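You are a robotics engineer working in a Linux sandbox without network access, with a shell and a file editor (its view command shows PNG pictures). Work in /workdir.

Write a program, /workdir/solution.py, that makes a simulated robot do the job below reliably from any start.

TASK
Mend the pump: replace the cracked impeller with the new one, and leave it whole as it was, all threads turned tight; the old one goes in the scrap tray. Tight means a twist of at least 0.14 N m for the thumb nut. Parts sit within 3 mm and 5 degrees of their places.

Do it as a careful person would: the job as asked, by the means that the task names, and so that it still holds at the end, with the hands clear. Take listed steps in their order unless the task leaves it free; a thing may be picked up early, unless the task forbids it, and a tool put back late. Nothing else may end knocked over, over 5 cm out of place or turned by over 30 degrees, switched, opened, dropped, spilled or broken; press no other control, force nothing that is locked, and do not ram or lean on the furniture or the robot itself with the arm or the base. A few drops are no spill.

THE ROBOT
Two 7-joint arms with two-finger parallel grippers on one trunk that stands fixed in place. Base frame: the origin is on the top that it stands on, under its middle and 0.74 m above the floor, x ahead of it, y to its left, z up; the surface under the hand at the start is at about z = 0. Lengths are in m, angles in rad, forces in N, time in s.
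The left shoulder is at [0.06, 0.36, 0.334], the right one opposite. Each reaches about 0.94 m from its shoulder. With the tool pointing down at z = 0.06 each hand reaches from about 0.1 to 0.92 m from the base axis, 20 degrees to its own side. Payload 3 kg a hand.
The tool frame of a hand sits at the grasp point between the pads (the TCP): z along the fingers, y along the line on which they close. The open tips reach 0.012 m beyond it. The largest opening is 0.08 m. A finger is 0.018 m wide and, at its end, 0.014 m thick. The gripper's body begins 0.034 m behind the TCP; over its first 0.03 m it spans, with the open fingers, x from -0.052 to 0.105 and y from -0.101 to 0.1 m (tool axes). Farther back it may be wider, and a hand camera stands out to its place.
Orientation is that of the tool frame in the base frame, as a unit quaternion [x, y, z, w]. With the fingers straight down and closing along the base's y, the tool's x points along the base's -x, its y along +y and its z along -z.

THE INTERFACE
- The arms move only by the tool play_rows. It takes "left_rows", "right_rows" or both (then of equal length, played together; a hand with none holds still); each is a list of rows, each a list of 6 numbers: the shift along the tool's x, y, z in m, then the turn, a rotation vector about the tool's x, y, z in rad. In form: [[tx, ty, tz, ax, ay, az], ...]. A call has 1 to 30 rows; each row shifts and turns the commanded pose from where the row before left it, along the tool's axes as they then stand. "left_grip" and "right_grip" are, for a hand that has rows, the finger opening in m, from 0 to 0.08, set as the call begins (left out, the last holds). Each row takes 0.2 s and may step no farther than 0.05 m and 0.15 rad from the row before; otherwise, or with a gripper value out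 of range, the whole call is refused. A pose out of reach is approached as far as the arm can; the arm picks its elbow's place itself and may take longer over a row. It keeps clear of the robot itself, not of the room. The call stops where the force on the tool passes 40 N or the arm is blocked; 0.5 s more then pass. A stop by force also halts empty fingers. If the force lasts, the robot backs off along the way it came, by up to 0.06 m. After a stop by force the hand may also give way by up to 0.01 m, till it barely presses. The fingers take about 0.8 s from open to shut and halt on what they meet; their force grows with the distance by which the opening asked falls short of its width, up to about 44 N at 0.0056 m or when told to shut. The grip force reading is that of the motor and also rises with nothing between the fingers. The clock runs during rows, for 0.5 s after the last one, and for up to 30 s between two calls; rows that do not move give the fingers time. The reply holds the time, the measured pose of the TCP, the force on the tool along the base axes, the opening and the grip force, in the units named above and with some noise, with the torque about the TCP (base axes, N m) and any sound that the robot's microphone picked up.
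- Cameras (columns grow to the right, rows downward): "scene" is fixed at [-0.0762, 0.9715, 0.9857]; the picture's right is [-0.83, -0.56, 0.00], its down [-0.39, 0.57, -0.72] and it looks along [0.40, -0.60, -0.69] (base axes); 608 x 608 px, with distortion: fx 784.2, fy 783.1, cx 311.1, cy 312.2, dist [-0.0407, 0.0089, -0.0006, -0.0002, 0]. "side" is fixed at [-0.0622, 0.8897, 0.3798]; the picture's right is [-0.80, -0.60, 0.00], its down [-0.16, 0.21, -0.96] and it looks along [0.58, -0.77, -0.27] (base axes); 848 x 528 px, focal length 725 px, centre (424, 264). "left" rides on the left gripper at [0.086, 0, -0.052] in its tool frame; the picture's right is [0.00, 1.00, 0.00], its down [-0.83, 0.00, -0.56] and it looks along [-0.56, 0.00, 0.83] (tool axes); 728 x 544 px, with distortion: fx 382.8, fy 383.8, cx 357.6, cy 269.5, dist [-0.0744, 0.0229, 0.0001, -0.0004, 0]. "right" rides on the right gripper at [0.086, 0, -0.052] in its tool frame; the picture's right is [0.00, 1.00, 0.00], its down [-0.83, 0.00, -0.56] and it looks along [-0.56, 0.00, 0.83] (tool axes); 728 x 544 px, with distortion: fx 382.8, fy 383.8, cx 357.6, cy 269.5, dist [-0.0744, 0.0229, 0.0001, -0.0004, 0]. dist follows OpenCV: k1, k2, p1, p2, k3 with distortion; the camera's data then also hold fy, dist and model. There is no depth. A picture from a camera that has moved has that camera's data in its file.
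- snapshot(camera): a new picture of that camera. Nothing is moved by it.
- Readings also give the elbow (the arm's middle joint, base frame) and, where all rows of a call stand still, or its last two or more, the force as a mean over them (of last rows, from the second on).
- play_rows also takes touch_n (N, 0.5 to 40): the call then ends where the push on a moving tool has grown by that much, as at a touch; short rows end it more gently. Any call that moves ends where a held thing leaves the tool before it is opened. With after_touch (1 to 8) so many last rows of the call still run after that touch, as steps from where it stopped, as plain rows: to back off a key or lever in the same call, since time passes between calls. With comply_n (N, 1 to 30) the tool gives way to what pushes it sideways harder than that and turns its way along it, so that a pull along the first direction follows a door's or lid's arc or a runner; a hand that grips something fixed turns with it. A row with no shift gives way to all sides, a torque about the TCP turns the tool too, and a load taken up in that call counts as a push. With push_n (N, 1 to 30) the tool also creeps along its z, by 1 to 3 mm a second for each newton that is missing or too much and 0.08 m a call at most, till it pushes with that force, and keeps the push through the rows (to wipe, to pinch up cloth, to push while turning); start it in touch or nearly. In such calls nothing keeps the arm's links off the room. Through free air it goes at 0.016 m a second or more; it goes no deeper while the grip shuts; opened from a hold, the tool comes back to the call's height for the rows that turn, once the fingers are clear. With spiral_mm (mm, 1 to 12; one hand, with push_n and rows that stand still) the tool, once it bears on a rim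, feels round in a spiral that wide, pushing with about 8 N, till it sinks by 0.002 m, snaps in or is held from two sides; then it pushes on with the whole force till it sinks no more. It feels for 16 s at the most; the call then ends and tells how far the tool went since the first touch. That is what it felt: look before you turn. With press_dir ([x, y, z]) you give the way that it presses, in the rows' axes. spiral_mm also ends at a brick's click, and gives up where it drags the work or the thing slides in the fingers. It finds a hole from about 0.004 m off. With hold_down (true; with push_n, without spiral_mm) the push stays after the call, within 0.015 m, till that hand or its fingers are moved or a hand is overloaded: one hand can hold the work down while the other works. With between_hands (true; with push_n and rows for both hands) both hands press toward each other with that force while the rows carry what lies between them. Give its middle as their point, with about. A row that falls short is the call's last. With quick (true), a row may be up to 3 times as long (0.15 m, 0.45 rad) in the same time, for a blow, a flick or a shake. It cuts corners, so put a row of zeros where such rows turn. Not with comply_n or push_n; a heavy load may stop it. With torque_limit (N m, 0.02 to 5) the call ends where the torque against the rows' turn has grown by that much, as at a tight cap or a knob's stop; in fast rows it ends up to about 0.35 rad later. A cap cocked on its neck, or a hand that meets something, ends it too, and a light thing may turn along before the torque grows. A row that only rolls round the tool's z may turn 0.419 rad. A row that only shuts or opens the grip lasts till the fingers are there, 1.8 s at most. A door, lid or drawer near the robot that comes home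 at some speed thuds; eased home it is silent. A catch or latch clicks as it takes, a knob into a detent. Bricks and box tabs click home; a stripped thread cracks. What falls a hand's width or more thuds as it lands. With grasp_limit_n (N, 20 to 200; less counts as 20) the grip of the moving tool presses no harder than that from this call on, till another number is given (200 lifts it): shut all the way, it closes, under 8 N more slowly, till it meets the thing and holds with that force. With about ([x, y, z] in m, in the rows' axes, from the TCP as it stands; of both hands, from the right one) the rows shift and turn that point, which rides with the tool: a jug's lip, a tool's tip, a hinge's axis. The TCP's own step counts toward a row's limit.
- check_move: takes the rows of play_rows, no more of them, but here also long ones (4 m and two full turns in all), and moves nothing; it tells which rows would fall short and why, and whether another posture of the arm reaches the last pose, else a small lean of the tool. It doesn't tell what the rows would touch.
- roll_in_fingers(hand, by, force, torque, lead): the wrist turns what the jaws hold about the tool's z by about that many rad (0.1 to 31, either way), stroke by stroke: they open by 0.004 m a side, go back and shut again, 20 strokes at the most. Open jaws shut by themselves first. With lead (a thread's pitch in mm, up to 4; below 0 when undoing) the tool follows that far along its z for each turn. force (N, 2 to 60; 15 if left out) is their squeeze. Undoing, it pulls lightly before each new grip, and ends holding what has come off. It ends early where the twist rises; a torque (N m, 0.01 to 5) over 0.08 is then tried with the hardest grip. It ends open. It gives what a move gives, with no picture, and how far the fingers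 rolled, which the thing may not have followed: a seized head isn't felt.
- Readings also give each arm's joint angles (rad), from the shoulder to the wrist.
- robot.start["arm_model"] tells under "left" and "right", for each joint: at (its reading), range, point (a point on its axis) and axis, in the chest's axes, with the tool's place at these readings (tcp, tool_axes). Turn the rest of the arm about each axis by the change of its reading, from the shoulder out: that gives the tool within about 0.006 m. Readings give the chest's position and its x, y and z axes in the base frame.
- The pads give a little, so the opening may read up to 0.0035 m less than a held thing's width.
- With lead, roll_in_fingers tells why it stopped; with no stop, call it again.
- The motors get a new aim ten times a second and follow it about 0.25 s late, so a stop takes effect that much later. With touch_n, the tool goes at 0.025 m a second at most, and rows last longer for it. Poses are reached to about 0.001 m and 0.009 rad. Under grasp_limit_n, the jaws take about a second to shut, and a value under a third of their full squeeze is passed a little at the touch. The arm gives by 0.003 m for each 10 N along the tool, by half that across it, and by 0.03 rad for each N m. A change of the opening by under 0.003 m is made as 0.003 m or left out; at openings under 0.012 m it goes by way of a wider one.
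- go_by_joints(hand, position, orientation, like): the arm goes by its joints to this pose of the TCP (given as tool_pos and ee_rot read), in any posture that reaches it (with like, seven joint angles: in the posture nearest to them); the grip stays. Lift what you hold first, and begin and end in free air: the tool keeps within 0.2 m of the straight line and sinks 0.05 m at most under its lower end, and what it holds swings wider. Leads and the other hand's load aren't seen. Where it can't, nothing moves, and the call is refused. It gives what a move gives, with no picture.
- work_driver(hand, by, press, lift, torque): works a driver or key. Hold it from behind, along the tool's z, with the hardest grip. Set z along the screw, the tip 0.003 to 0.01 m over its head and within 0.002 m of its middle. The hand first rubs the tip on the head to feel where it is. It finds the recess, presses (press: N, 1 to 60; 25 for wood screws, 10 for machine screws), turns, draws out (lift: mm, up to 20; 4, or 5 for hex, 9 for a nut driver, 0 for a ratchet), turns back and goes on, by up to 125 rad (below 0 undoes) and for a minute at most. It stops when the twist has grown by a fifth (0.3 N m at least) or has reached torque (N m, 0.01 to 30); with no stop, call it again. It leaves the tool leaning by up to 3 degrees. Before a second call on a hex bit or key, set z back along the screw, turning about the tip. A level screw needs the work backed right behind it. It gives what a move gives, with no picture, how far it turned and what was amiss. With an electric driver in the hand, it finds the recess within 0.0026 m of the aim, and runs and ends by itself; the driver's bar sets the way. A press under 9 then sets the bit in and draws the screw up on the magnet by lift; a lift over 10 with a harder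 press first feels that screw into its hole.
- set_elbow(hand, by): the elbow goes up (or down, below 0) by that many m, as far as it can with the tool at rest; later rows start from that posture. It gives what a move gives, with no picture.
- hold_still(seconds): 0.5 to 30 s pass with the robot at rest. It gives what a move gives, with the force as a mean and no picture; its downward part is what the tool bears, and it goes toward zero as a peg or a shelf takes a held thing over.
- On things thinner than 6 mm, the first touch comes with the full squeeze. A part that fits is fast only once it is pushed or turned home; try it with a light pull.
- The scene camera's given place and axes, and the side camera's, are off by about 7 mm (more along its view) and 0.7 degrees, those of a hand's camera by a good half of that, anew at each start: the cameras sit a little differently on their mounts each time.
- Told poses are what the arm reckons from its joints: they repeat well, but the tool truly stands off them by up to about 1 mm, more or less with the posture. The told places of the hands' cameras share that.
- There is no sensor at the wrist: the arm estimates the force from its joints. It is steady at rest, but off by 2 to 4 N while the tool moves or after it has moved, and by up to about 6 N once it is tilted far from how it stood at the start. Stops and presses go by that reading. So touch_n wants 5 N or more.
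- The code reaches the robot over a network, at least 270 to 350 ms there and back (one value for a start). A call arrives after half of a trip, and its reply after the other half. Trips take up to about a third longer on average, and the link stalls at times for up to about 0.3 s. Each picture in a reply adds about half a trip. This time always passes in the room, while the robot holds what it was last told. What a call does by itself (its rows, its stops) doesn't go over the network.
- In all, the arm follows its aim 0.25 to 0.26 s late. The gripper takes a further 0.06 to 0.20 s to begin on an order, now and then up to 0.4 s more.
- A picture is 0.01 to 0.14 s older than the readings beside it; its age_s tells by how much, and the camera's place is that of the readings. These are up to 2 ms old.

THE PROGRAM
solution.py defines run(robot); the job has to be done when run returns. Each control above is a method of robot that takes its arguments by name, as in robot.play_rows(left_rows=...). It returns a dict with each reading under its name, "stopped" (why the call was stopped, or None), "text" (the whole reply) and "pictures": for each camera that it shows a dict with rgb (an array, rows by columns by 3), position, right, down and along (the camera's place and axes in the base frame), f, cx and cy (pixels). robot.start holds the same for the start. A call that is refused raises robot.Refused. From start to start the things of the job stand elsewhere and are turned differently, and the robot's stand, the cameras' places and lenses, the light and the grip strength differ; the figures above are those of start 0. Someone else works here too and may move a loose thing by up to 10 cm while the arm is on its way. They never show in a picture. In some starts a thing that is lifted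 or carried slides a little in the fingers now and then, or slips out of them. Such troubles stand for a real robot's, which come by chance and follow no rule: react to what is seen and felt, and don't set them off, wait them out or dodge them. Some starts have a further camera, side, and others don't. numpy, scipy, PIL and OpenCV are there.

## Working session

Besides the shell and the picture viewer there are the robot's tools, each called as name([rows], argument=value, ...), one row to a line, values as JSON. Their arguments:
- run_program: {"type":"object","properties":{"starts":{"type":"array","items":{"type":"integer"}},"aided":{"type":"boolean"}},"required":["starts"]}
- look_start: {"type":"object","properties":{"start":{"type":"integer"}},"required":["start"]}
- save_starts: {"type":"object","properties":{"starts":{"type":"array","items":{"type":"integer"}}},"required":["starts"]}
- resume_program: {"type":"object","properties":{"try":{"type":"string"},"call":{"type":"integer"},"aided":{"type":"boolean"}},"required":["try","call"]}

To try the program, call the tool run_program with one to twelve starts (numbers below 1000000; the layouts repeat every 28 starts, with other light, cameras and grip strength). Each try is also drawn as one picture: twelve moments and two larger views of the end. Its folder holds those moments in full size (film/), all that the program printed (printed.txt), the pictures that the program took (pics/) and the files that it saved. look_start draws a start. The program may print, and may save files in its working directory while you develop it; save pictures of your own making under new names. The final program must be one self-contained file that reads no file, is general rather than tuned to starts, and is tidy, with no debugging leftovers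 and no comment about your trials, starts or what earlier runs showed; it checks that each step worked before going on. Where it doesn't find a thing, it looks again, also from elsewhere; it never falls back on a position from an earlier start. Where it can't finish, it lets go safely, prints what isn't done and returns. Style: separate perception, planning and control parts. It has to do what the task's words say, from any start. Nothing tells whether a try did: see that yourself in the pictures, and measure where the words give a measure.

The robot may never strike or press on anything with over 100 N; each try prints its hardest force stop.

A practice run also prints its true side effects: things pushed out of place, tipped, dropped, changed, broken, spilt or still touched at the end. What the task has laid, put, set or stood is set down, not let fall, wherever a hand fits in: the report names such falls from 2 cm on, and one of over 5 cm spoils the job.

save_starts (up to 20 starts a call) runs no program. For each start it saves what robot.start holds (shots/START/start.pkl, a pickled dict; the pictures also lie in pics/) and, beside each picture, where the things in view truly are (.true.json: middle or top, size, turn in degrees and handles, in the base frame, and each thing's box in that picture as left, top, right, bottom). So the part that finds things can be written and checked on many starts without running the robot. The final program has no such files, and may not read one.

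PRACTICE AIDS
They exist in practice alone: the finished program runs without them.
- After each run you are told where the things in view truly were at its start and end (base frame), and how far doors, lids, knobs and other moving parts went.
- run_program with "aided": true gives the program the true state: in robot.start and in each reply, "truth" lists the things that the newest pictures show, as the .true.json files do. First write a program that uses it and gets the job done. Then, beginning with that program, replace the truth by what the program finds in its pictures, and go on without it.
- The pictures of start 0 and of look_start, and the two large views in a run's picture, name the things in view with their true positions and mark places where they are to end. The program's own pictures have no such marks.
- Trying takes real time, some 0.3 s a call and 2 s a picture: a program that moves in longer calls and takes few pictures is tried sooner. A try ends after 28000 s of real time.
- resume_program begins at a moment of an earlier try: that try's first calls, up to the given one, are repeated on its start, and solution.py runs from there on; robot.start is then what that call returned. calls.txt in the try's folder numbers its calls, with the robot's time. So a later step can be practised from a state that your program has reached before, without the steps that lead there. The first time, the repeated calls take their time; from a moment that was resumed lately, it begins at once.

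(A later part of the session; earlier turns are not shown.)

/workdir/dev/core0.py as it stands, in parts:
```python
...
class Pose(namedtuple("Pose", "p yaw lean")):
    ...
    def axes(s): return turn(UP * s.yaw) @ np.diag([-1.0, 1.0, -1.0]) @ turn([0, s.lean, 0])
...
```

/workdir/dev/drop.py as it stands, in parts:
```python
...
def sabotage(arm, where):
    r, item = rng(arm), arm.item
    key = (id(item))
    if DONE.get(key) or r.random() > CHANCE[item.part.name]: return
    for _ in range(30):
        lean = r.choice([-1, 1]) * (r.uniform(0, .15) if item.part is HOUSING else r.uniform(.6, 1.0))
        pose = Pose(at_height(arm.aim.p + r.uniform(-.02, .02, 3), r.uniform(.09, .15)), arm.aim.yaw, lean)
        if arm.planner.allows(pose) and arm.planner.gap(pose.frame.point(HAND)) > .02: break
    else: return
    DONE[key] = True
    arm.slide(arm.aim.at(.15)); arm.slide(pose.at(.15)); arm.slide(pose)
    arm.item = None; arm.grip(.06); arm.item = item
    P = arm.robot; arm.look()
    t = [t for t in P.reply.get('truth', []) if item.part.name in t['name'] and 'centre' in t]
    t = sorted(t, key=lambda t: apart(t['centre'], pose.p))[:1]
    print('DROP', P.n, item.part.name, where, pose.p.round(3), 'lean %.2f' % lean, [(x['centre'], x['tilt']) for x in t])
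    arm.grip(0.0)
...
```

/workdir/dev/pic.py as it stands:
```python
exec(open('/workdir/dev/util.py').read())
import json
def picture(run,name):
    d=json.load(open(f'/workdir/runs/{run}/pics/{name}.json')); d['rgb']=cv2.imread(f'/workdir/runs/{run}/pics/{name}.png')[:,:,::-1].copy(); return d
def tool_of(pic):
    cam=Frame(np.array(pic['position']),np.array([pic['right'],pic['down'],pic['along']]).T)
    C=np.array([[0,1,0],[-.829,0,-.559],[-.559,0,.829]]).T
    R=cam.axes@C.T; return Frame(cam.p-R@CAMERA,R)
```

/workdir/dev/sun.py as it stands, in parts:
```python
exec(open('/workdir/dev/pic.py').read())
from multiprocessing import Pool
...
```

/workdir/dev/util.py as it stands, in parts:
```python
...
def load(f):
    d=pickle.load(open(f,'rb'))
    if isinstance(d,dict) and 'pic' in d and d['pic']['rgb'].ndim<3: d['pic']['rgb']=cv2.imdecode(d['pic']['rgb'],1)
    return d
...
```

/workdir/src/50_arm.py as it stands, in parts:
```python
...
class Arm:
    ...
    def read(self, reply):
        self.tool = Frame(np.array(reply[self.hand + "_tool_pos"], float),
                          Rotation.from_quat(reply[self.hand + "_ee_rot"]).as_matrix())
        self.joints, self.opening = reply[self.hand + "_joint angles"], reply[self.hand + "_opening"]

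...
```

```bash
cd /workdir; cat src/40_plan.py
```

```text
# ======================================================================================================================
# Planning
# ======================================================================================================================

HAND = np.vstack([*(lattice([x], np.linspace(-0.101, 0.101, 9), [z, -0.08]) for x, z in
                    ((-0.052, -0.045), (-0.035, -0.034), (-0.01, -0.034), (0.015, -0.034), (0.035, -0.034))),
                  *(lattice([x], [-0.025, 0, 0.025], [z, -0.075]) for x, z in
                    ((0.06, -0.034), (0.085, -0.04), (0.105, -0.054))),
                  cylinder(0.055, -0.12, -0.18, count=12), cylinder(0.055, -0.24, -0.29, count=12)])
CAMERA, SIGHT = np.array([0.086, 0.0, -0.052]), np.array([-np.sin(0.45), 0.0, np.cos(0.45)])
ARM_CLEARANCE = 0.075       # kept by the hand from the middle of the other arm's links
WRIST_CLEARANCE = 0.193     # kept by the wrist from the other arm's shoulder joint
RIGHT_WALL = -0.50          # the top of an upper arm that leans back meets the wall just beyond this y
ROBOT_COLUMNS = [(0, 0, 0.065, 0.115), (-0.02, 0, 0.035, 1.0),
                 *((0.06, y, *size) for y in (-0.36, 0.36) for size in ((0.09, 0.07), (0.072, 0.3)))]
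SWEEP = 0.85        # a hand on a nut can turn so far both ways before a finger meets the inlet
LEANS = (0.0, 0.15, 0.25, 0.35, 0.45, -0.25, -0.45, 0.7, -0.55, 0.85)       # at which the hand clears the table
TIPPED = 0.7        # a part that is tilted further lies on its side or head


class Pose(namedtuple("Pose", "p yaw lean")):
    """A pose of the tool: fingers down, turned by yaw, their tips leaning toward the camera's side by lean."""

    @property
    def frame(self):
        return Frame(self.p, rotation(UP * self.yaw) @ np.diag([-1.0, 1.0, -1.0]) @ rotation([0, self.lean, 0]))

    def at(self, z):
        return self._replace(p=at_height(self.p, z))

    def moved(self, shift):
        return self._replace(p=self.p + shift)

    def turned(self, angle):
        return self._replace(yaw=self.yaw + angle)

    def passes(self, other):
        """Whether a tool that comes straight down to this pose comes near the other one."""
        return (apart(self.p, other.p) < 0.04 and -0.07 < other.p[2] - self.p[2] < 0.15
                and abs(wrap(self.yaw - other.yaw, np.pi)) < 0.5 and abs(self.lean - other.lean) < 0.3)

    def following(self, before, after):
        """The pose moved along with a thing that stood at before and stands at after."""
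        return Pose(after.point(before.local(self.p)), self.yaw + wrap(after.yaw - before.yaw), self.lean)


def gripping(part, frame, yaw, lean):
    """The pose in which the pads meet a part: by its head if it stands, by its middle if it lies tipped."""
    if frame.tilt < TIPPED:
        head = frame.point(UP * part.grip)
        return Pose(head + UP * 0.004 * abs(np.sin(lean)) + level(yaw) * 0.009 * np.sin(lean), yaw, lean)
    pose = Pose(frame.point(UP * part.height / 2) + UP * 0.0025, yaw, lean)
    return pose.moved(pose.frame.axes @ [0.005 * lean, 0, -0.006])


def righting(hold):
    """The lean that sets upright a part that is held so; none if its axis points at a finger."""
    x, _, z = hold.axes[:, 2]
    return np.arctan2(x, -z) * np.hypot(x, z)


def placing(hold, foot, yaw):
    """The pose in which a part that is held so has its foot on that point, as nearly upright as may be."""
    pose = Pose(foot, yaw, np.clip(righting(hold), min(LEANS), max(LEANS)))
    return pose.moved(-pose.frame.axes @ hold.p)


def placed(hold):
    """The frame in which a part that is held so is set down by a tool that isn't turned."""
    return placing(hold, np.zeros(3), 0.0).frame.carry(hold)


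class ArmModel:
    """The kinematics of one arm, with its elbow kept upright."""

    def __init__(self, start, hand):
        model, chest = start["arm_model"][hand], np.array(start["chest position"])
        self.reading, self.limits = np.array(model["at"]), np.array(model["range"])
        self.points, self.axes = np.array(model["point"]) + chest, np.array(model["axis"])
        self.axes /= np.linalg.norm(self.axes, axis=1, keepdims=True)
        self.tool = Frame(np.array(model["tcp"]) + chest, np.array(model["tool_axes"]).T)
        self.shoulder, self.sense = self.points[0], np.sign(self.axes[0, 2])
        ahead, outward, z = (0.16, 0.33, 0.42) if hand == "left" else (0.39, 0.01, 0.66)
        self.rest = Pose(at_height(self.shoulder + [ahead, outward, 0], z), np.arctan2(outward, ahead), 0.0)

    def heading(self, point):
        """The bearing of a point from the shoulder."""
        return np.arctan2(point[1] - self.shoulder[1], point[0] - self.shoulder[0])

    def yaws(self, point, yaw, period):
        """The yaws a whole number of periods from this one that the wrist's range covers there."""
        low, high = np.sort(self.heading(point) - self.sense * self.limits[6])
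        return np.arange(low + (yaw - low) % period, high, period)

    def forward(self, joints):
        """The tool's frame, and a point on each joint's axis with that axis."""
        moved, points, axes = upright(np.zeros(3)), [], []
        for point, axis, angle in zip(self.points, self.axes, joints - self.reading):
            points.append(moved.point(point))
            axes.append(moved.axes @ axis)
            turn = rotation(axis * angle)
            moved = moved.carry(Frame(point - turn @ point, turn))
        return moved.carry(self.tool), np.array(points), np.array(axes)

    def solve(self, pose):
        """The joint angles for a pose, whatever their limits, or None."""
        heading, goal, free = self.heading(pose.p), pose.frame, [0, 1, 3, 4, 5, 6]
        joints = np.array([self.sense * heading, 0.2, 0, 2.3, 0, 0.7, self.sense * (heading - pose.yaw)])
        for _ in range(20):
            tool, points, axes = self.forward(joints)
            error = np.r_[goal.p - tool.p, 0.3 * rotation_vector(goal.axes @ tool.axes.T)]
            if np.linalg.norm(error) < 3e-4:
                return joints
            slopes = np.vstack([np.cross(axes, tool.p - points).T, 0.3 * axes.T])[:, free]
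            change = np.linalg.solve(slopes.T @ slopes + 1e-4 * np.eye(6), slopes.T @ error)
            joints[free] += change * min(1, 0.5 / np.abs(change).max())
        return None

    def admits(self, joints):
        """Whether this posture is off the joints' limits and unstretched."""
        margin = np.array([0.1, 0.1, 0.1, 0.025, 0.1, 0.1, 0.1])
        return joints[3] > 0.8 and ((joints > self.limits[:, 0] + margin) & (joints < self.limits[:, 1] - margin)).all()

    def skeleton(self, pose):
        """Rows of points along the shoulder joint, the arm's links, its hand and its camera in this pose."""
        tool, points, axes = self.forward(self.solve(pose))
        bones = [(self.shoulder - 0.06 * axes[1], self.shoulder + 0.06 * axes[1]), (self.shoulder, points[3]),
                 (points[3], points[5]), (points[5], tool.p), tool.point([[0, -0.07, -0.06], [0, 0.07, -0.06]]),
                 tool.point([[0, 0, -0.06], CAMERA])]
        return np.array([np.linspace(a, b, 8) for a, b in bones])


class Item:
    """One of the pump's parts: where it belongs on the pump, and where it is."""

    def __init__(self, part, seat, fitted=True):
        self.part, self.seat, self.fitted = part, upright(seat), fitted
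        self.place = None           # its frame while it lies loose
        self.doubtful = True        # whether it has to be looked for before it is taken
        self.parking = None         # the spot on the table that is kept for it
        self.slack = 0              # of a nut on its stud: how many strokes it stands off its seat

    @property
    def tipped(self):
        return self.place is not None and self.place.tilt > TIPPED

    @property
    def opening(self):
        return 2 * self.part.radius + 0.01 if self.tipped else self.part.opening


class Scene:
    """What stands on the table, as last seen."""

    def __init__(self):
        self.pump = self.leaflet = self.table = None
        self.trays, self.cloth = {}, np.zeros((0, 3))
        self.nuts = [Item(NUT, stud + UP * NUT_SEAT) for stud in STUDS]
        self.housing = Item(HOUSING, UP * HOUSING_SEAT)
        self.old, self.new = Item(OLD_IMPELLER, UP * IMPELLER_SEAT), Item(NEW_IMPELLER, UP * IMPELLER_SEAT, False)
        self.items = [self.housing, *self.nuts, self.old, self.new]

    def floor(self, point):
        """The height of what a part would stand on there."""
        grounds = [(self.pump, PLATE_SIZE, PLATE_TOP), *((tray, TRAY_SIZE, TRAY_FLOOR) for tray in self.trays.values())]
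        return next((z for frame, size, z in grounds if (np.abs(frame.local(point)[:2]) < size / 2).all()), 0.0)

    def bodies(self, but):
        """What could be mistaken for this item in a picture, as pieces and their frame."""
        face = lattice([0], [-LEAFLET_WIDTH / 2, LEAFLET_WIDTH / 2], [0.01, LEAFLET_HEIGHT])
        face[:, 0] = face[:, 2] / np.tan(LEAFLET_SLOPE)
        others = [(item.part.pieces, self.pump.carry(item.seat) if item.fitted else item.place)
                  for item in self.items if item is not but and (item.fitted or item.place)]
        pump = [cylinder(0.055, 0.04, STUD_TOP), cylinder(0.04, 0.02, 0.05, np.array([-0.03, 0, 0]))]
        return [(pump, self.pump), ([face], self.leaflet), *others]

    def columns(self, but):
        """Upright cylinders (x, y, radius, height) that cover the robot's feet and the things, but for one item."""
        rows = list(ROBOT_COLUMNS)
        if self.leaflet is None:
            return np.array(rows + [(0, 0, 2.0, LEAFLET_HEIGHT)])
        pump = [((0, 0), 0.056, 0.098 if self.housing.fitted else STUD_TOP), ((-0.045, 0), 0.035, 0.05)]
        if self.housing.fitted:
            pump += [((0, 0), 0.017, 0.108), ((0.055, 0.018), 0.017, 0.081)]
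        rows += [(*self.pump.point([*centre, 0])[:2], radius, height) for centre, radius, height in pump]
        span = np.linspace(-0.5, 0.5, 21)
        rim = np.vstack([lattice(span, [-0.5, 0.5], [0]), lattice([-0.5, 0.5], span, [0])]) * [*TRAY_SIZE, 0]
        rows += [(x, y, 0.005, TRAY_RIM) for tray in self.trays.values() for x, y, _ in tray.point(rim)]
        rows += [(x, y, 0.03, 0.13) for x, y, _ in self.cloth]
        rows += [(*item.place.p[:2], item.part.radius, item.place.p[2] + item.part.height)
                 for item in self.items if item.place is not None and item is not but]
        return np.array(rows)

    def gap(self, points, but=None):
        """How far these points stay from the things on the table and from the wall behind the leaflet."""
        columns = self.columns(but)
        gap = np.maximum(apart(points[:, None], columns) - columns[:, 2], points[:, 2:] - columns[:, 3]).min()
        if self.leaflet is None:
            return gap
        low = points[points[:, 2] < PLATE_TOP + 0.002]
        gap = (np.abs(self.pump.local(low)[:, :2]) - PLATE_SIZE / 2).max(1).min(initial=gap)
        x, y, z = self.leaflet.local(points).T
        face = z * np.cos(LEAFLET_SLOPE) - x * np.sin(LEAFLET_SLOPE)
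        to_wall = self.leaflet.p[0] + LEAFLET_DEPTH + 0.02 - points[:, 0].max()
        return min(gap, to_wall, np.max([face, np.abs(y) - LEAFLET_WIDTH / 2, z - LEAFLET_HEIGHT], 0).min())


class Planner:
    """Chooses poses and routes for one arm while the other one rests."""

    def __init__(self, model, other, scene):
        self.model, self.scene, self.other = model, scene, other.skeleton(other.rest)
        self.shunned = []           # poses that the arm has failed to get to
        self.refused = []           # points to which the robot wouldn't swing on the way to the present goal

    def arm_gap(self, joints):
        """How far the upper arm stays from the wall, and the wrist from the other shoulder."""
        points = self.model.forward(joints)[1]
        return min(points[2, 1] - RIGHT_WALL, np.linalg.norm(points[5] - self.other[0], axis=1).min() - WRIST_CLEARANCE)

    def allows(self, pose):
        """Whether the arm can come straight down to this pose."""
        postures = (self.model.solve(pose.at(z)) for z in sorted({max(pose.p[2], z) for z in (0, 0.13, 0.22)}))
        return not any(pose.passes(other) for other in self.shunned) and all(
            joints is not None and self.model.admits(joints) and self.arm_gap(joints) > 0.012 for joints in postures)

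    def to_arm(self, points):
        """How far these points stay from the resting arm."""
        return np.linalg.norm(points[:, None] - self.other.reshape(-1, 3), axis=2).min() - ARM_CLEARANCE

    def gap(self, points, but=None):
        """How far these points stay from everything but one item."""
        return min(self.scene.gap(points, but), self.to_arm(points))

    def room(self, pose, item):
        """The tool's clearance as it holds the item there. Within the pump only the hand counts, not the fingers."""
        within = apart(pose.p, self.scene.pump.p) < 0.056 and pose.p[2] > SHAFT_TOP
        points = HAND if within else np.vstack([HAND, *fingers(item.opening)])
        points = pose.frame.point(points)
        return self.gap(np.vstack([points, points + UP * max(0.16 - pose.p[2], 0)]), item)

    def usable(self, poses, item, margin=0.002, sweep=(0.0,)):
        """Those poses that are clear and within reach, also turned by the angles of sweep; the roomiest come first."""
        rooms = [min(self.room(pose.turned(angle), item) for angle in sweep) for pose in poses]
        twists = [pose.yaw - self.model.heading(pose.p) for pose in poses]
        merits = np.minimum(rooms, 0.03) - 0.004 * np.abs(twists)
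        return (poses[i] for i in np.argsort(merits)[::-1]
                if rooms[i] > margin and all(self.allows(poses[i].turned(angle)) for angle in sweep))

    def any_yaw(self, point):
        return self.model.yaws(point, self.model.heading(point), np.pi / 8)

    def grips(self, item, frame, lean, margin=0.002):
        """Poses that take an item; for one that lies tipped, some of them close right across its axis."""
        across = np.arctan2(frame.axes[1, 2], frame.axes[0, 2])
        yaws = self.model.yaws(frame.p, across, np.pi / 8) if frame.tilt > TIPPED else self.any_yaw(frame.p)
        return self.usable([gripping(item.part, frame, yaw, lean) for yaw in yaws], item, margin)

    def setting(self, item, hold, foot):
        """A pose in which the held item, or else the fingers, just meet the ground at that point, or None."""
        corners = np.vstack([*map(hold.point, item.part.pieces), *fingers(item.part.width)])
        lift = -placing(hold, UP * 0, 0.0).frame.point(corners)[:, 2].min()
        return next(self.usable([placing(hold, foot + UP * lift, yaw) for yaw in self.any_yaw(foot)], item), None)

    def turning(self, nut):
        """The middle of a stroke on this nut's stud, where both fingers are as far from the inlet, or None."""
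        seat = self.scene.pump.carry(nut.seat)
        yaws = self.model.yaws(seat.p, self.scene.pump.yaw + np.arctan2(nut.seat.p[1], nut.seat.p[0]), np.pi)
        poses = [gripping(NUT, seat, yaw, 0.0) for yaw in yaws]
        return next(self.usable(poses, nut, sweep=np.linspace(-SWEEP, SWEEP, 5)), None)

    def fitting(self, item, hold):
        """A pose in which the held item sits in its place on the pump, or None."""
        seat = self.scene.pump.carry(item.seat)
        if np.pi - hold.tilt > (0.2 if item.part is NEW_IMPELLER else 0.03):
            return None
        if item.part is NUT:
            return self.turning(item)
        if item.part is HOUSING:
            yaws = self.model.yaws(seat.p, seat.yaw - placed(hold).yaw, 2 * np.pi)
            return next(self.usable([placing(hold, seat.p, yaw) for yaw in yaws], item), None)
        return self.setting(item, hold, seat.p)

    def parking(self, item, hold=None):
        """A bare spot near the pump where the item, if it is held so, can be stood and taken from above, or None."""
        scene, radius = self.scene, item.part.radius
        points, bare = scene.table
        free = (bare > max(radius + 0.006, 0.035)) & (points[:, 0] > 0.1) & (apart(points, scene.pump.p) < 0.4)
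        for other in scene.items:
            for spot in (other.parking, other.place and other.place.p):
                if other is not item and spot is not None:
                    free &= apart(points, spot) > radius + other.part.radius + 0.03
        crowding = sum(np.maximum(0.11 + radius - apart(points, tray.p), 0) for tray in scene.trays.values())
        for index in np.flatnonzero(free)[np.argsort((apart(points, scene.pump.p) + 3 * crowding)[free])]:
            spot, heading = points[index], self.model.heading(points[index])
            above = gripping(item.part, upright(spot), heading, 0.0)
            if (all(self.allows(above.moved(shift * level(heading))) for shift in (-0.01, 0.01))
                    and next(self.grips(item, upright(spot), 0.0, 0.02), None)
                    and (hold is None or self.setting(item, hold, spot))):
                return spot
        return None

    def viewpoint(self, target, distance, turn=0.0, leans=(0.45, 0.25, 0.0)):
        """A pose from which the camera sees the target from about that distance, or None."""
        heading = self.model.heading(target)
        for farther in (0.0, 0.04, 0.08):
            for shift in (0.0, 0.03, -0.03, 0.06):
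                for lean in leans:
                    pose = Pose(target + shift * level(heading), heading + turn * self.model.sense, lean)
                    pose = pose.moved(-pose.frame.axes @ (CAMERA + SIGHT * (distance + farther + 0.17 * abs(lean))))
                    if self.gap(pose.frame.point(np.vstack([HAND, *fingers(0.08)]))) > 0.015 and self.allows(pose):
                        return pose
        return None

    def swing_gap(self, start, goal, swept):
        """The least clearance of these tool points, and of the arm, as the joints swing from start to goal."""
        ends = [self.model.solve(pose) for pose in (start, goal)]
        if any(joints is None for joints in ends):
            return -np.inf
        line, gaps = np.linspace(start.p, goal.p, 25), []
        for joints in np.linspace(*ends, 25):
            tool = self.model.forward(joints)[0]
            body = tool.point(swept)
            gaps += [self.gap(body), body[:, 2].min(), self.arm_gap(joints),
                     0.18 - np.linalg.norm(line - tool.p, axis=1).min(), tool.p[2] - line[:, 2].min() + 0.045]
        return min(gaps)

    def swing(self, start, goal, swept):
        """Start and goal, both raised as little as lets the joints swing clear from one to the other, or None."""
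        best, widest, lowest = None, 0.0, min(start.p[2], goal.p[2])
        for height in np.arange(lowest, max(lowest + 0.01, 0.44), 0.015):
            ends = [pose.at(max(pose.p[2], height)) for pose in (start, goal)]
            if min(self.to_arm(end.frame.point(swept)) for end in ends) < -0.005:
                break
            if any(np.linalg.norm(ends[1].p - point) < 0.06 for point in self.refused):
                continue
            gap = self.swing_gap(*ends, swept)
            if gap > widest + 0.002:
                best, widest = ends, gap
            if widest > 0.015:
                break
        return best

    def route(self, start, goal, swept, splits=2):
        """The swings that lead from start to above goal, or None. Where one won't do, the way is halved."""
        swing = self.swing(start, goal, swept)
        if swing or not splits:
            return swing and [swing]
        halfway = Pose(*((a + b) / 2 for a, b in zip(start, goal)))
        outward, z = level(self.model.heading(halfway.p)), max(halfway.p[2], 0.2)
        for reach in np.arange(np.clip(apart(halfway.p, self.model.shoulder), 0.42, 0.6), 0.33, -0.04):
            via = halfway._replace(p=at_height(self.model.shoulder + reach * outward, z))
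            if self.gap(via.at(0.4).frame.point(swept)) > 0.02:
                break
        first = self.route(start, via, swept, splits - 1)
        second = first and self.route(first[-1][1], goal, swept, splits - 1)
        return second and first + second


def choose_grip(planners, item, frame, suits):
    """The planner and the pose that take the item with the least lean so that suits(planner, hold) is met; failing
    that, those that let it be stood on the table most nearly upright; else None."""
    planners = sorted(planners, key=lambda planner: abs(apart(planner.model.shoulder, frame.p) - 0.45))
    makeshifts = {}
    for lean in LEANS:
        for planner in planners:
            for pose in islice(planner.grips(item, frame, lean), None if item.part is HOUSING or item.tipped else 1):
                hold = pose.frame.relative(frame)
                if suits(planner, hold):
                    return planner, pose
                makeshifts.setdefault((planner, round(righting(hold), 1)), (planner, pose, hold))
    ranked = sorted(makeshifts.values(), key=lambda grip: round(placed(grip[2]).tilt, 1))
    return next(((planner, pose) for planner, pose, hold in ranked if planner.parking(item, hold) is not None), None)
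```

```bash
cd /workdir; python dev/lg.py 040_start304 250 266 | cut -c1-260; echo; python dev/lg.py 040_start305 419 434 | cut -c1-260; python - <<'E'
import pickle
for run,n in (('040_start304',256),('040_start305',425)):
    L=pickle.load(open(f'/workdir/runs/{run}/log.pkl','rb'))
    for e in L:
        if n-2<=e['n']<=n+1 and e['name']!='snapshot':
            h=e['hand']; print(run,e['n'],e['name'],h,e['goal'],e['r'][h+'_joint angles'],e['r'][h+'_elbow'])
            if e['n']==n: print(e['r']['text'][:900])
E
```

```text
250 look locate>views_around
251 l J [0.3152 0.2054 0.1119] e[-0.2  0.2 -0.4] y-0.54 l0.45 F[-2.2 -0.3  1.3] Mz0.26 op0.0257
252 look locate>views_around
253 l J [0.2196 0.6897 0.4203] e[-0.4 -0.3  0.3] y1.12 l0.00 F[-0.8 -1.8 -1. ] Mz0.06 op0.0257
254 r grip [ 0.4498 -0.3498  0.6596] e[-0.2  0.2 -0.4] y0.03 l0.00 F[-1.1  3.   0.7] Mz0.10 op0.0261
255 r J [0.2682 0.2338 0.3546] e[-0.5  0.3  0.4] y1.23 l0.00 F[-1.9  0.3  0.6] Mz0.15 op0.0261
256 r lower [0.2686 0.2336 0.3478] e[0. 0. 0.] y1.23 l0.00 F[-0.1  1.2  0.1] Mz0.19 op0.0261 right hand out of reach, approached as far as the arm can: row 1 (row 1: the arm would meet the othe
257 r J [ 0.4497 -0.3507  0.6602] e[-0.3 -0.7  0.2] y0.03 l0.00 F[-0.3  1.3  1.5] Mz-0.03 op0.0261
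258 l J [0.3156 0.2046 0.152 ] e[ 0.1 -0.5 -0.3] y-0.54 l0.45 F[-1.1 -1.3  0.9] Mz0.18 op0.0257
259 look locate>views_around
260 l J [0.3147 0.2044 0.1121] e[-0.  -0.6 -0.2] y-0.55 l0.45 F[-2.4 -1.   2.1] Mz0.21 op0.0257
261 look locate>views_around
262 l J [0.2201 0.6903 0.42  ] e[0.1 0.3 0. ] y1.12 l0.00 F[-0.6 -2.  -0.4] Mz-0.08 op0.0257
263 r grip [ 0.4499 -0.35    0.6599] e[-0.1  0.  -0.1] y0.03 l0.00 F[-0.8  1.3  0.9] Mz0.01 op0.0261
264 r J [0.2678 0.2334 0.3237] e[-0.6 -0.1 -0.5] y2.02 l0.00 F[-3.   1.4  1.2] Mz0.06 op0.0261
265 r lower [0.2687 0.2338 0.0698] e[0.3 0.3 0.6] y2.02 l0.00 F[-1.4  1.   0.2] Mz0.09 op0.0261
266 look fetch>pick_up

419 l grip [0.3119 0.1398 0.0984] e[-0.1  0.  -0.9] y-1.69 l0.00 F[ 0.1 -0.2 -1.3] Mz0.09 op0.0281
420 l rise [0.3122 0.14   0.1336] e[ 0.2  0.2 -0.7] y-1.69 l0.00 F[-0.2 -0.9 -1.6] Mz-0.05 op0.0281
421 l swing [0.3118 0.1401 0.1788] e[-0.2  0.3 -0.5] y-1.69 l0.00 F[ 2.   0.  -1.8] Mz0.01 op0.0281
422 l J [0.2193 0.6898 0.4201] e[-0.7 -0.1  0.1] y1.12 l0.00 F[1.1 0.5 0.2] Mz0.09 op0.0281
423 r grip [ 0.4498 -0.3501  0.6601] e[-0.2 -0.   0.1] y0.03 l0.00 F[ 1.8 -2.4 -1.4] Mz-0.02 op0.0281
424 r J [0.2649 0.2386 0.3404] e[-0.1  0.6  0.4] y-0.72 l0.00 F[ 1.8 -2.6 -0.6] Mz-0.05 op0.0281
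425 r lower [0.2651 0.2381 0.3402] e[0. 0. 0.] y-0.72 l0.00 F[ 1.5 -2.5 -0.7] Mz0.03 op0.0281 right hand out of reach, approached as far as the arm can: row 1 (row 1: the arm would meet the othe
426 r J [ 0.4504 -0.3506  0.6605] e[ 0.4 -0.5  0.5] y0.03 l0.00 F[ 2.9 -2.8 -0.6] Mz0.05 op0.0281
427 l J [0.312  0.2097 0.1518] e[-0.1 -0.3 -0.5] y-0.54 l0.45 F[ 2.2 -0.3 -0.6] Mz0.17 op0.0281
428 look locate>views_around
429 l J [0.3118 0.2089 0.112 ] e[-0.1 -0.7 -0.3] y-0.54 l0.45 F[ 0.6  2.4 -0.7] Mz0.33 op0.0281
430 look locate>views_around
431 l J [0.2197 0.6898 0.4198] e[-0.3 -0.1 -0.2] y1.12 l0.00 F[ 1.1 -0.6 -2.2] Mz0.03 op0.0281
432 r grip [ 0.4504 -0.3506  0.6604] e[ 0.4 -0.5  0.4] y0.03 l0.00 F[ 2.8 -2.8 -0.3] Mz0.03 op0.0281
433 r J [0.2647 0.2374 0.2045] e[-0.6  0.  -0.5] y4.77 l0.00 F[ 2.1 -3.2 -0.7] Mz-0.06 op0.0281
434 r lower [0.2653 0.2374 0.0551] e[-0.   0.   0.1] y4.77 l0.00 F[ 2.6 -1.5  0.9] Mz-0.12 op0.0281
040_start304 254 play_rows right (array([ 0.45, -0.35,  0.66]), np.float64(0.02563540852167748), 0.0) [0.056, -0.353, -0.021, 1.578, -0.007, 1.915, 0.01] [0.0291, -0.363, 0.6591]
040_start304 255 go_by_joints right (array([0.26866794, 0.23351006, 0.3542    ]), np.float64(1.2327121219639552), 0.0) [1.22, 0.232, 0.016, 1.707, -0.005, 1.203, 0.005] [0.111, -0.2159, 0.6229]
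040_start304 256 play_rows right (array([0.26866794, 0.23351006, 0.0692    ]), np.float64(1.2327121219639552), 0.0) [1.218, 0.236, 0.017, 1.719, -0.005, 1.185, 0.005] [0.112, -0.215, 0.6219]
time_s: 610.8
left_tool_pos: [0.22, 0.6897, 0.4201]
left_ee_rot: [-0.529, 0.849, 0.001, 0.0]
left_contact_force: [-0.4, -2.3, -0.7]
left_moment: [0.2, 0.06, 0.11]
left_opening: 0.0257
left_grasp_force: 0.2
left_joint angles: [-1.082, -0.613, -0.03, 2.428, -0.019, 1.326, 0.014]
left_elbow: [0.0039, 0.26, 0.64]
right_tool_pos: [0.2686, 0.2336, 0.3478]
right_ee_rot: [-0.577, 0.817, 0.001, 0.001]
right_contact_force: [-0.1, 1.2, 0.1]
right_moment: [0.15, -0.11, 0.19]
right_opening: 0.0261
right_grasp_force: 0.1
right_joint angles: [1.218, 0.236, 0.017, 1.719, -0.005, 1.185, 0.005]
right_elbow: [0.112, -0.215, 0.6219]
right hand out of reach, approached as far as the arm can: row 1 (row 1: the arm would meet the other arm; short by 0.004 m and 0.0 rad)
right joints allow a turn about the tool's z of: [2.094, -3.665]
chest position: [0.0, 0.0, 0.334]
chest axes: [[1.0, 0.0, 0.0], [0.0, 1.0, 0.
040_start304 257 go_by_joints right (array([ 0.45, -0.35,  0.66]), np.float64(0.02563540852167748), 0.0) [0.024, -0.351, -0.002, 1.576, 0.005, 1.916, -0.003] [0.0291, -0.3611, 0.6592]
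040_start305 423 play_rows right (array([ 0.45  , -0.3501,  0.66  ]), np.float64(0.02563540852167748), 0.0) [0.033, -0.351, -0.003, 1.576, -0.003, 1.916, 0.003] [0.0287, -0.3611, 0.659]
040_start305 424 go_by_joints right (array([0.26502715, 0.23797945, 0.34      ]), np.float64(-0.7229535608196329), 0.0) [1.21, 0.255, 0.037, 1.71, -0.012, 1.182, 1.97] [0.1141, -0.2099, 0.6187]
040_start305 425 play_rows right (array([0.26502715, 0.23797945, 0.055     ]), np.float64(-0.7229535608196329), 0.0) [1.208, 0.253, 0.037, 1.714, -0.012, 1.18, 1.969] [0.1141, -0.2099, 0.6187]
time_s: 1032.4
left_tool_pos: [0.2198, 0.6898, 0.4198]
left_ee_rot: [-0.53, 0.848, -0.002, -0.001]
left_contact_force: [0.3, 0.1, -0.4]
left_moment: [-0.06, 0.11, 0.09]
left_opening: 0.0281
left_grasp_force: 0.2
left_joint angles: [-1.086, -0.611, -0.03, 2.426, -0.016, 1.33, 0.012]
left_elbow: [0.005, 0.2609, 0.6398]
right_tool_pos: [0.2651, 0.2381, 0.3402]
right_ee_rot: [0.352, 0.936, -0.002, 0.001]
right_contact_force: [1.5, -2.5, -0.7]
right_moment: [0.33, 0.24, 0.03]
right_opening: 0.0281
right_grasp_force: 0.1
right_joint angles: [1.208, 0.253, 0.037, 1.714, -0.012, 1.18, 1.969]
right_elbow: [0.1141, -0.2099, 0.6187]
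right hand out of reach, approached as far as the arm can: row 1 (row 1: the arm would meet the other arm; short by 0.01 m and 0.0 rad)
right joints allow a turn about the tool's z of: [0.175, 0.0]
chest position: [-0.0, -0.0001, 0.334]
chest axes: [[1.0, 0.0, 0.0], [0.
040_start305 426 go_by_joints right (array([ 0.45  , -0.3501,  0.66  ]), np.float64(0.02563540852167748), 0.0) [0.031, -0.347, -0.003, 1.569, -0.003, 1.922, -0.002] [0.0301, -0.3612, 0.6591]
```

```bash
cd /workdir; sed -n 244,312p runs/039_start304/calls.txt | tr '\n' ';'; echo; ls runs/039_start304/pics | tr '\n' ' ' | sed 's/[0-9a-z_]*\.json//g' | cut -c1-1800; echo; awk '$2>1050 && $2<1200' runs/039_start306/calls.txt | tr '\n' ';'
```

```text
244 575.7 s play_rows;245 576.9 s play_rows;246 578.5 s play_rows;247 578.8 s snapshot;248 584.8 s snapshot;249 588.2 s go_by_joints;250 588.5 s snapshot;251 597.9 s go_by_joints;252 598.1 s snapshot;253 607.1 s go_by_joints;254 608.7 s play_rows;255 613.0 s go_by_joints;256 625.2 s play_rows;257 625.5 s snapshot;258 635.3 s play_rows;259 637.6 s play_rows;260 638.8 s play_rows;261 640.4 s play_rows;262 642.9 s play_rows;263 647.1 s go_by_joints;264 648.2 s play_rows;265 648.5 s snapshot;266 652.5 s play_rows;267 655.7 s play_rows;268 657.0 s go_by_joints;269 657.2 s snapshot;270 661.5 s play_rows;271 662.7 s play_rows;272 664.2 s play_rows;273 664.5 s snapshot;274 671.1 s play_rows;275 675.8 s go_by_joints;276 676.8 s play_rows;277 681.2 s go_by_joints;278 684.4 s go_by_joints;279 685.7 s play_rows;280 686.0 s snapshot;281 688.9 s play_rows;282 690.4 s play_rows;283 695.2 s go_by_joints;284 697.8 s go_by_joints;285 701.1 s go_by_joints;286 703.7 s play_rows;287 704.0 s snapshot;288 713.5 s go_by_joints;289 713.8 s snapshot;290 720.5 s play_rows;291 722.1 s go_by_joints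;292 722.4 s snapshot;293 727.5 s play_rows;294 729.9 s play_rows;295 731.1 s play_rows;296 732.6 s play_rows;297 736.0 s go_by_joints;298 737.4 s play_rows;299 739.0 s play_rows;300 742.6 s go_by_joints;301 742.9 s snapshot;302 752.5 s go_by_joints;303 752.8 s snapshot;304 760.0 s play_rows;305 761.5 s go_by_joints;306 761.8 s snapshot;307 765.8 s play_rows;308 768.1 s play_rows;309 769.5 s play_rows;310 771.1 s play_rows;311 772.7 s play_rows;312 778.0 s go_by_joints;
 000_left.png  000_right.png  000_scene.png  000_side.png  005_left.png  006_right.png  010_right.png  012_right.png  015_right.png  018_right.png  024_left.png  026_left.png  029_left.png  031_left.png  036_left.png  108_left.png  112_left.png  117_left.png  181_left.png  185_left.png  191_left.png  251_left.png  256_left.png  260_left.png  270_left.png  274_left.png  278_left.png  288_left.png  292_left.png  293_left.png  296_left.png  298_left.png  304_right.png  312_right.png  316_right.png  321_right.png  328_left.png  336_right.png  338_right.png  341_right.png  351_right.png  353_right.png  356_right.png  365_right.png  369_right.png  376_left.png  384_left.png  392_left.png  397_left.png  406_left.png  413_left.png  418_left.png  425_left.png  484_left.png  492_left.png  551_left.png  559_left.png  615_left.png  631_left.png  648_left.png  663_left.png 

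433 1051.1 s play_rows;434 1054.0 s play_rows;435 1056.4 s play_rows;436 1059.2 s play_rows;437 1061.9 s play_rows;438 1064.3 s play_rows;439 1066.8 s play_rows;440 1069.6 s play_rows;441 1072.3 s play_rows;442 1074.0 s play_rows;443 1075.6 s play_rows;444 1076.7 s play_rows;445 1078.2 s play_rows;446 1083.6 s go_by_joints;447 1088.1 s play_rows;448 1088.4 s snapshot;449 1093.8 s play_rows;450 1096.2 s play_rows;451 1097.7 s play_rows;452 1099.3 s play_rows;453 1102.0 s play_rows;454 1107.6 s go_by_joints;455 1109.1 s play_rows;456 1109.4 s snapshot;457 1111.5 s play_rows;458 1112.5 s play_rows;459 1115.0 s play_rows;460 1116.8 s play_rows;461 1118.4 s play_rows;462 1121.6 s play_rows;463 1126.7 s go_by_joints;464 1129.3 s play_rows;465 1129.7 s snapshot;466 1134.0 s play_rows;467 1135.2 s play_rows;468 1136.8 s play_rows;469 1137.2 s snapshot;470 1143.1 s play_rows;471 1144.8 s go_by_joints;472 1145.1 s snapshot;473 1149.7 s play_rows;474 1152.1 s play_rows;475 1153.4 s play_rows;476 1155.0 s play_rows;477 1157.8 s play_rows;478 1164.0 s go_by_joints;479 1165.4 s play_rows;480 1165.7 s snapshot;481 1167.8 s play_rows;482 1168.8 s play_rows;483 1171.2 s play_rows;484 1173.2 s play_rows;485 1175.5 s play_rows;486 1176.9 s play_rows;487 1178.4 s play_rows;488 1180.7 s play_rows;489 1183.3 s play_rows;490 1185.8 s play_rows;491 1188.8 s play_rows;492 1191.3 s play_rows;493 1194.7 s play_rows;494 1198.0 s play_rows;
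```

```bash
cd /workdir; python - <<'E'
import cv2,numpy as np,json
exec(open('dev/pic.py').read())
def sheet(run,names,out):
    ims=[]
    for n in names:
        p=picture(run,n); t=tool_of(p)
        print(run,n,np.round(t.p,3),'lean %.2f'%np.arctan2(t.axes[2,0],-t.axes[2,2]))
        im=cv2.resize(p['rgb'][:,:,::-1],(480,360)); cv2.putText(im,n,(5,20),0,.7,(0,255,255),2); ims.append(im)
    while len(ims)%4: ims.append(ims[0]*0)
    cv2.imwrite(out,np.vstack([np.hstack(ims[i:i+4]) for i in range(0,len(ims),4)]))
sheet('039_start304','304_right 312_right 316_right 321_right 328_left 336_right 338_right 341_right 351_right 353_right 356_right 365_right'.split(),'/tmp/s304.png')
E
ls runs/039_start306/pics | grep png | tr '\n' ' '
```

```text
039_start304 304_right [0.269 0.233 0.069] lean -0.00
039_start304 312_right [0.168 0.086 0.065] lean -0.00
039_start304 316_right [0.168 0.086 0.065] lean -0.00
039_start304 321_right [0.168 0.085 0.06 ] lean -0.00
039_start304 328_left [0.168 0.085 0.066] lean 0.15
039_start304 336_right [0.176 0.114 0.127] lean 0.25
039_start304 338_right [0.156 0.179 0.056] lean -0.00
039_start304 341_right [0.156 0.175 0.066] lean -0.00
039_start304 351_right [0.17  0.148 0.127] lean 0.24
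039_start304 353_right [0.171 0.157 0.056] lean -0.01
039_start304 356_right [0.163 0.124 0.065] lean -0.01
039_start304 365_right [0.168 0.086 0.065] lean -0.00
000_left.png 000_right.png 000_scene.png 000_side.png 004_left.png 006_right.png 010_left.png 013_left.png 015_left.png 018_left.png 024_right.png 026_right.png 029_right.png 031_right.png 035_right.png 108_right.png 113_right.png 119_right.png 183_right.png 187_right.png 192_right.png 253_right.png 257_right.png 262_right.png 271_right.png 276_right.png 282_left.png 292_left.png 296_left.png 297_left.png 302_left.png 304_left.png 308_left.png 317_left.png 321_left.png 324_left.png 332_left.png 341_left.png 349_right.png 354_right.png 362_right.png 370_right.png 374_right.png 381_right.png 439_right.png 448_right.png 506_right.png 515_right.png 524_right.png 528_right.png 531_right.png 540_right.png 596_right.png 614_right.png 631_right.png 646_right.png 
```

View /tmp/s304.png

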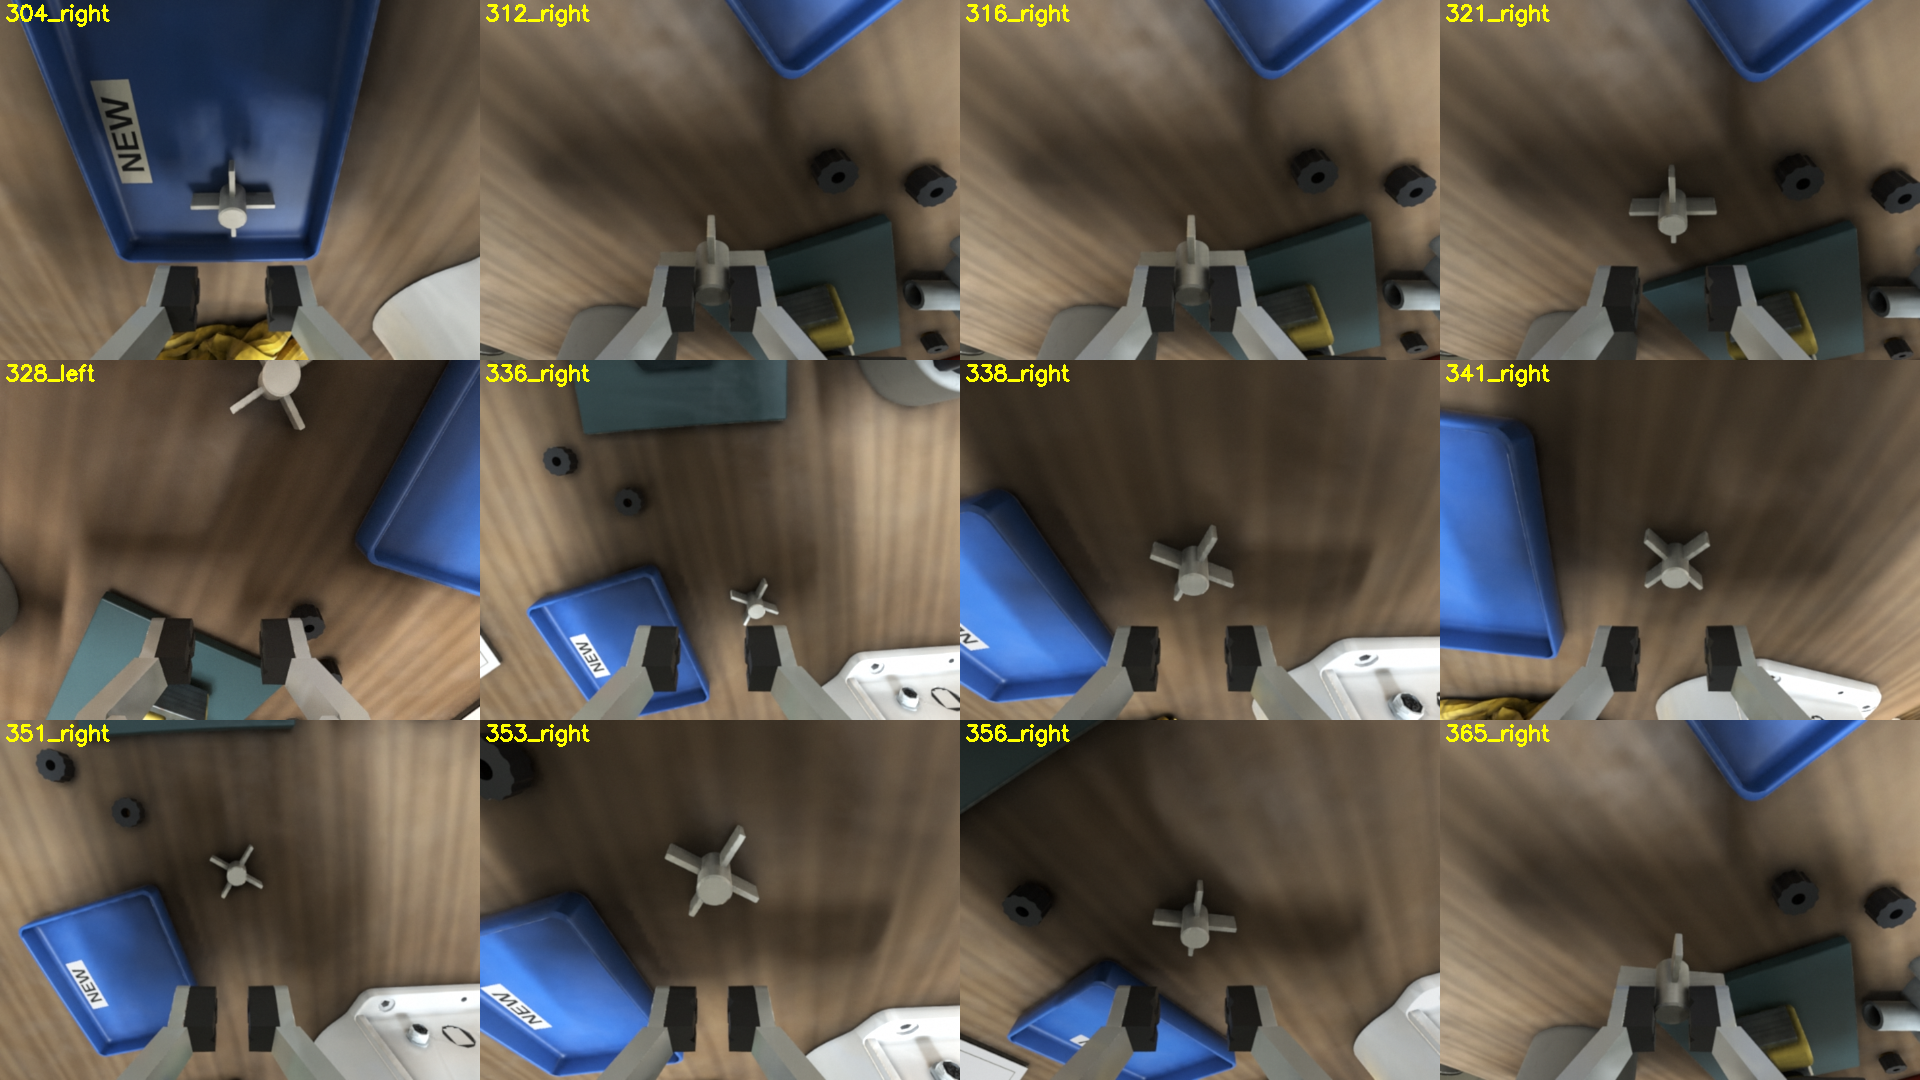

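```bash
cd /workdir; python - <<'E'
import cv2,numpy as np,json
exec(open('dev/pic.py').read())
def sheet(run,names,out):
    ims=[]
    for n in names:
        p=picture(run,n); t=tool_of(p)
        print(run,n,np.round(t.p,4),'lean %.2f'%np.arctan2(t.axes[2,0],-t.axes[2,2]))
        im=cv2.resize(p['rgb'][:,:,::-1],(600,450)); cv2.putText(im,n,(5,20),0,.7,(0,255,255),2); ims.append(im)
    while len(ims)%3: ims.append(ims[0]*0)
    cv2.imwrite(out,np.vstack([np.hstack(ims[i:i+3]) for i in range(0,len(ims),3)]))
sheet('039_start306','506_right 515_right 524_right 528_right 531_right 540_right'.split(),'/tmp/s306.png')
E
python - <<'E'
import pickle,glob,numpy as np
# force stops and the largest forces read, by calling step, over all logged runs
import collections
st=collections.Counter(); big=collections.defaultdict(list)
for f in sorted(glob.glob('/workdir/runs/0[2-4]*/log.pkl')):
    run=f.split('/')[-2]
    if run[:3] in('030','031'): continue
    try: L=pickle.load(open(f,'rb'))
    except Exception as e: continue
    for e in L:
        r=e['r']
        if e['name']=='snapshot' or 'hand' not in e: continue
        key='>'.join(e['stack'][-3:])
        if r['stopped'] and 'limit' in r['stopped'] and 'asked' not in r['stopped']: st[key]+=1; print(run,e['n'],key,r['stopped'][:80])
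        big[key].append(np.linalg.norm(r[e['hand']+'_contact_force']))
for k,v in sorted(big.items(),key=lambda kv:-np.percentile(kv[1],95))[:14]: print(k,len(v),np.round(np.percentile(v,[50,95,100]),1))
E
```

```text
039_start306 506_right [0.2528 0.2184 0.0551] lean -0.01
039_start306 515_right [0.1423 0.0561 0.1352] lean -0.00
039_start306 524_right [0.2521 0.2175 0.0551] lean -0.00
039_start306 528_right [0.2517 0.2174 0.0479] lean -0.00
039_start306 531_right [0.2548 0.2213 0.0552] lean -0.00
039_start306 540_right [0.1411 0.0559 0.1349] lean -0.01
022_start10 494 fit_nut>turn_nut>stroke stopped in row 1 (left hand): the force on the tool passed its limit at 40 N (th
025_start29 501 fit_nut>turn_nut>stroke stopped in row 1 (right hand): the force on the tool passed its limit at 40 N (t
025_start46 375 fit_nut>start_nut>feel_in stopped in row 2 (left hand): the force on the tool passed its limit at 40 N (th
026_start35 483 fit_nut>start_nut>stroke stopped in row 4 (right hand): the force on the tool passed its limit at 60 N (t
026_start55 485 fit_nut>turn_nut>stroke stopped in row 1 (right hand): the force on the tool passed its limit at 40 N (t
027_start31 15 experiment>lower>slide stopped in row 26 (right hand): the force on the tool passed its limit at 40 N (
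029_start28 437 fit_nut>start_nut>stroke stopped in row 7 (right hand): the force on the tool passed its limit at 40 N (t
029_start38 261 pick_up>rise>slide stopped in row 1 (right hand): the force on the tool passed its limit at 40 N (t
fit_nut>start_nut>feel_round 2 [13.  17.3 17.8]
holds_fast>rise>slide 342 [ 2.8 11.6 16.2]
_run_code>experiment>slide 10 [4.3 9.6 9.8]
start_nut>holds_fast>slide 142 [ 4.9  9.2 10.7]
fit_housing>insert>feel_round 4 [3.5 9.1 9.9]
_run_code>remove_nut>stroke 405 [ 2.3  8.3 12.6]
unscrew>turn_nut>stroke 3450 [ 2.6  7.8 14.9]
fit_nut>start_nut>stroke 307 [ 3.   7.4 10.9]
_run_code>fit_nut>stroke 6 [2.3 6.8 6.9]
remove_nut>turn_nut>stroke 4830 [ 2.3  6.7 12.4]
fit_nut>holds_fast>slide 3 [5.8 6.3 6.4]
tighten_nut>turn_nut>stroke 684 [2.3 5.8 9.4]
experiment>lower>slide 29 [3.1 5.7 6.6]
experiment>travel>slide 3 [3.  5.3 5.6]
```

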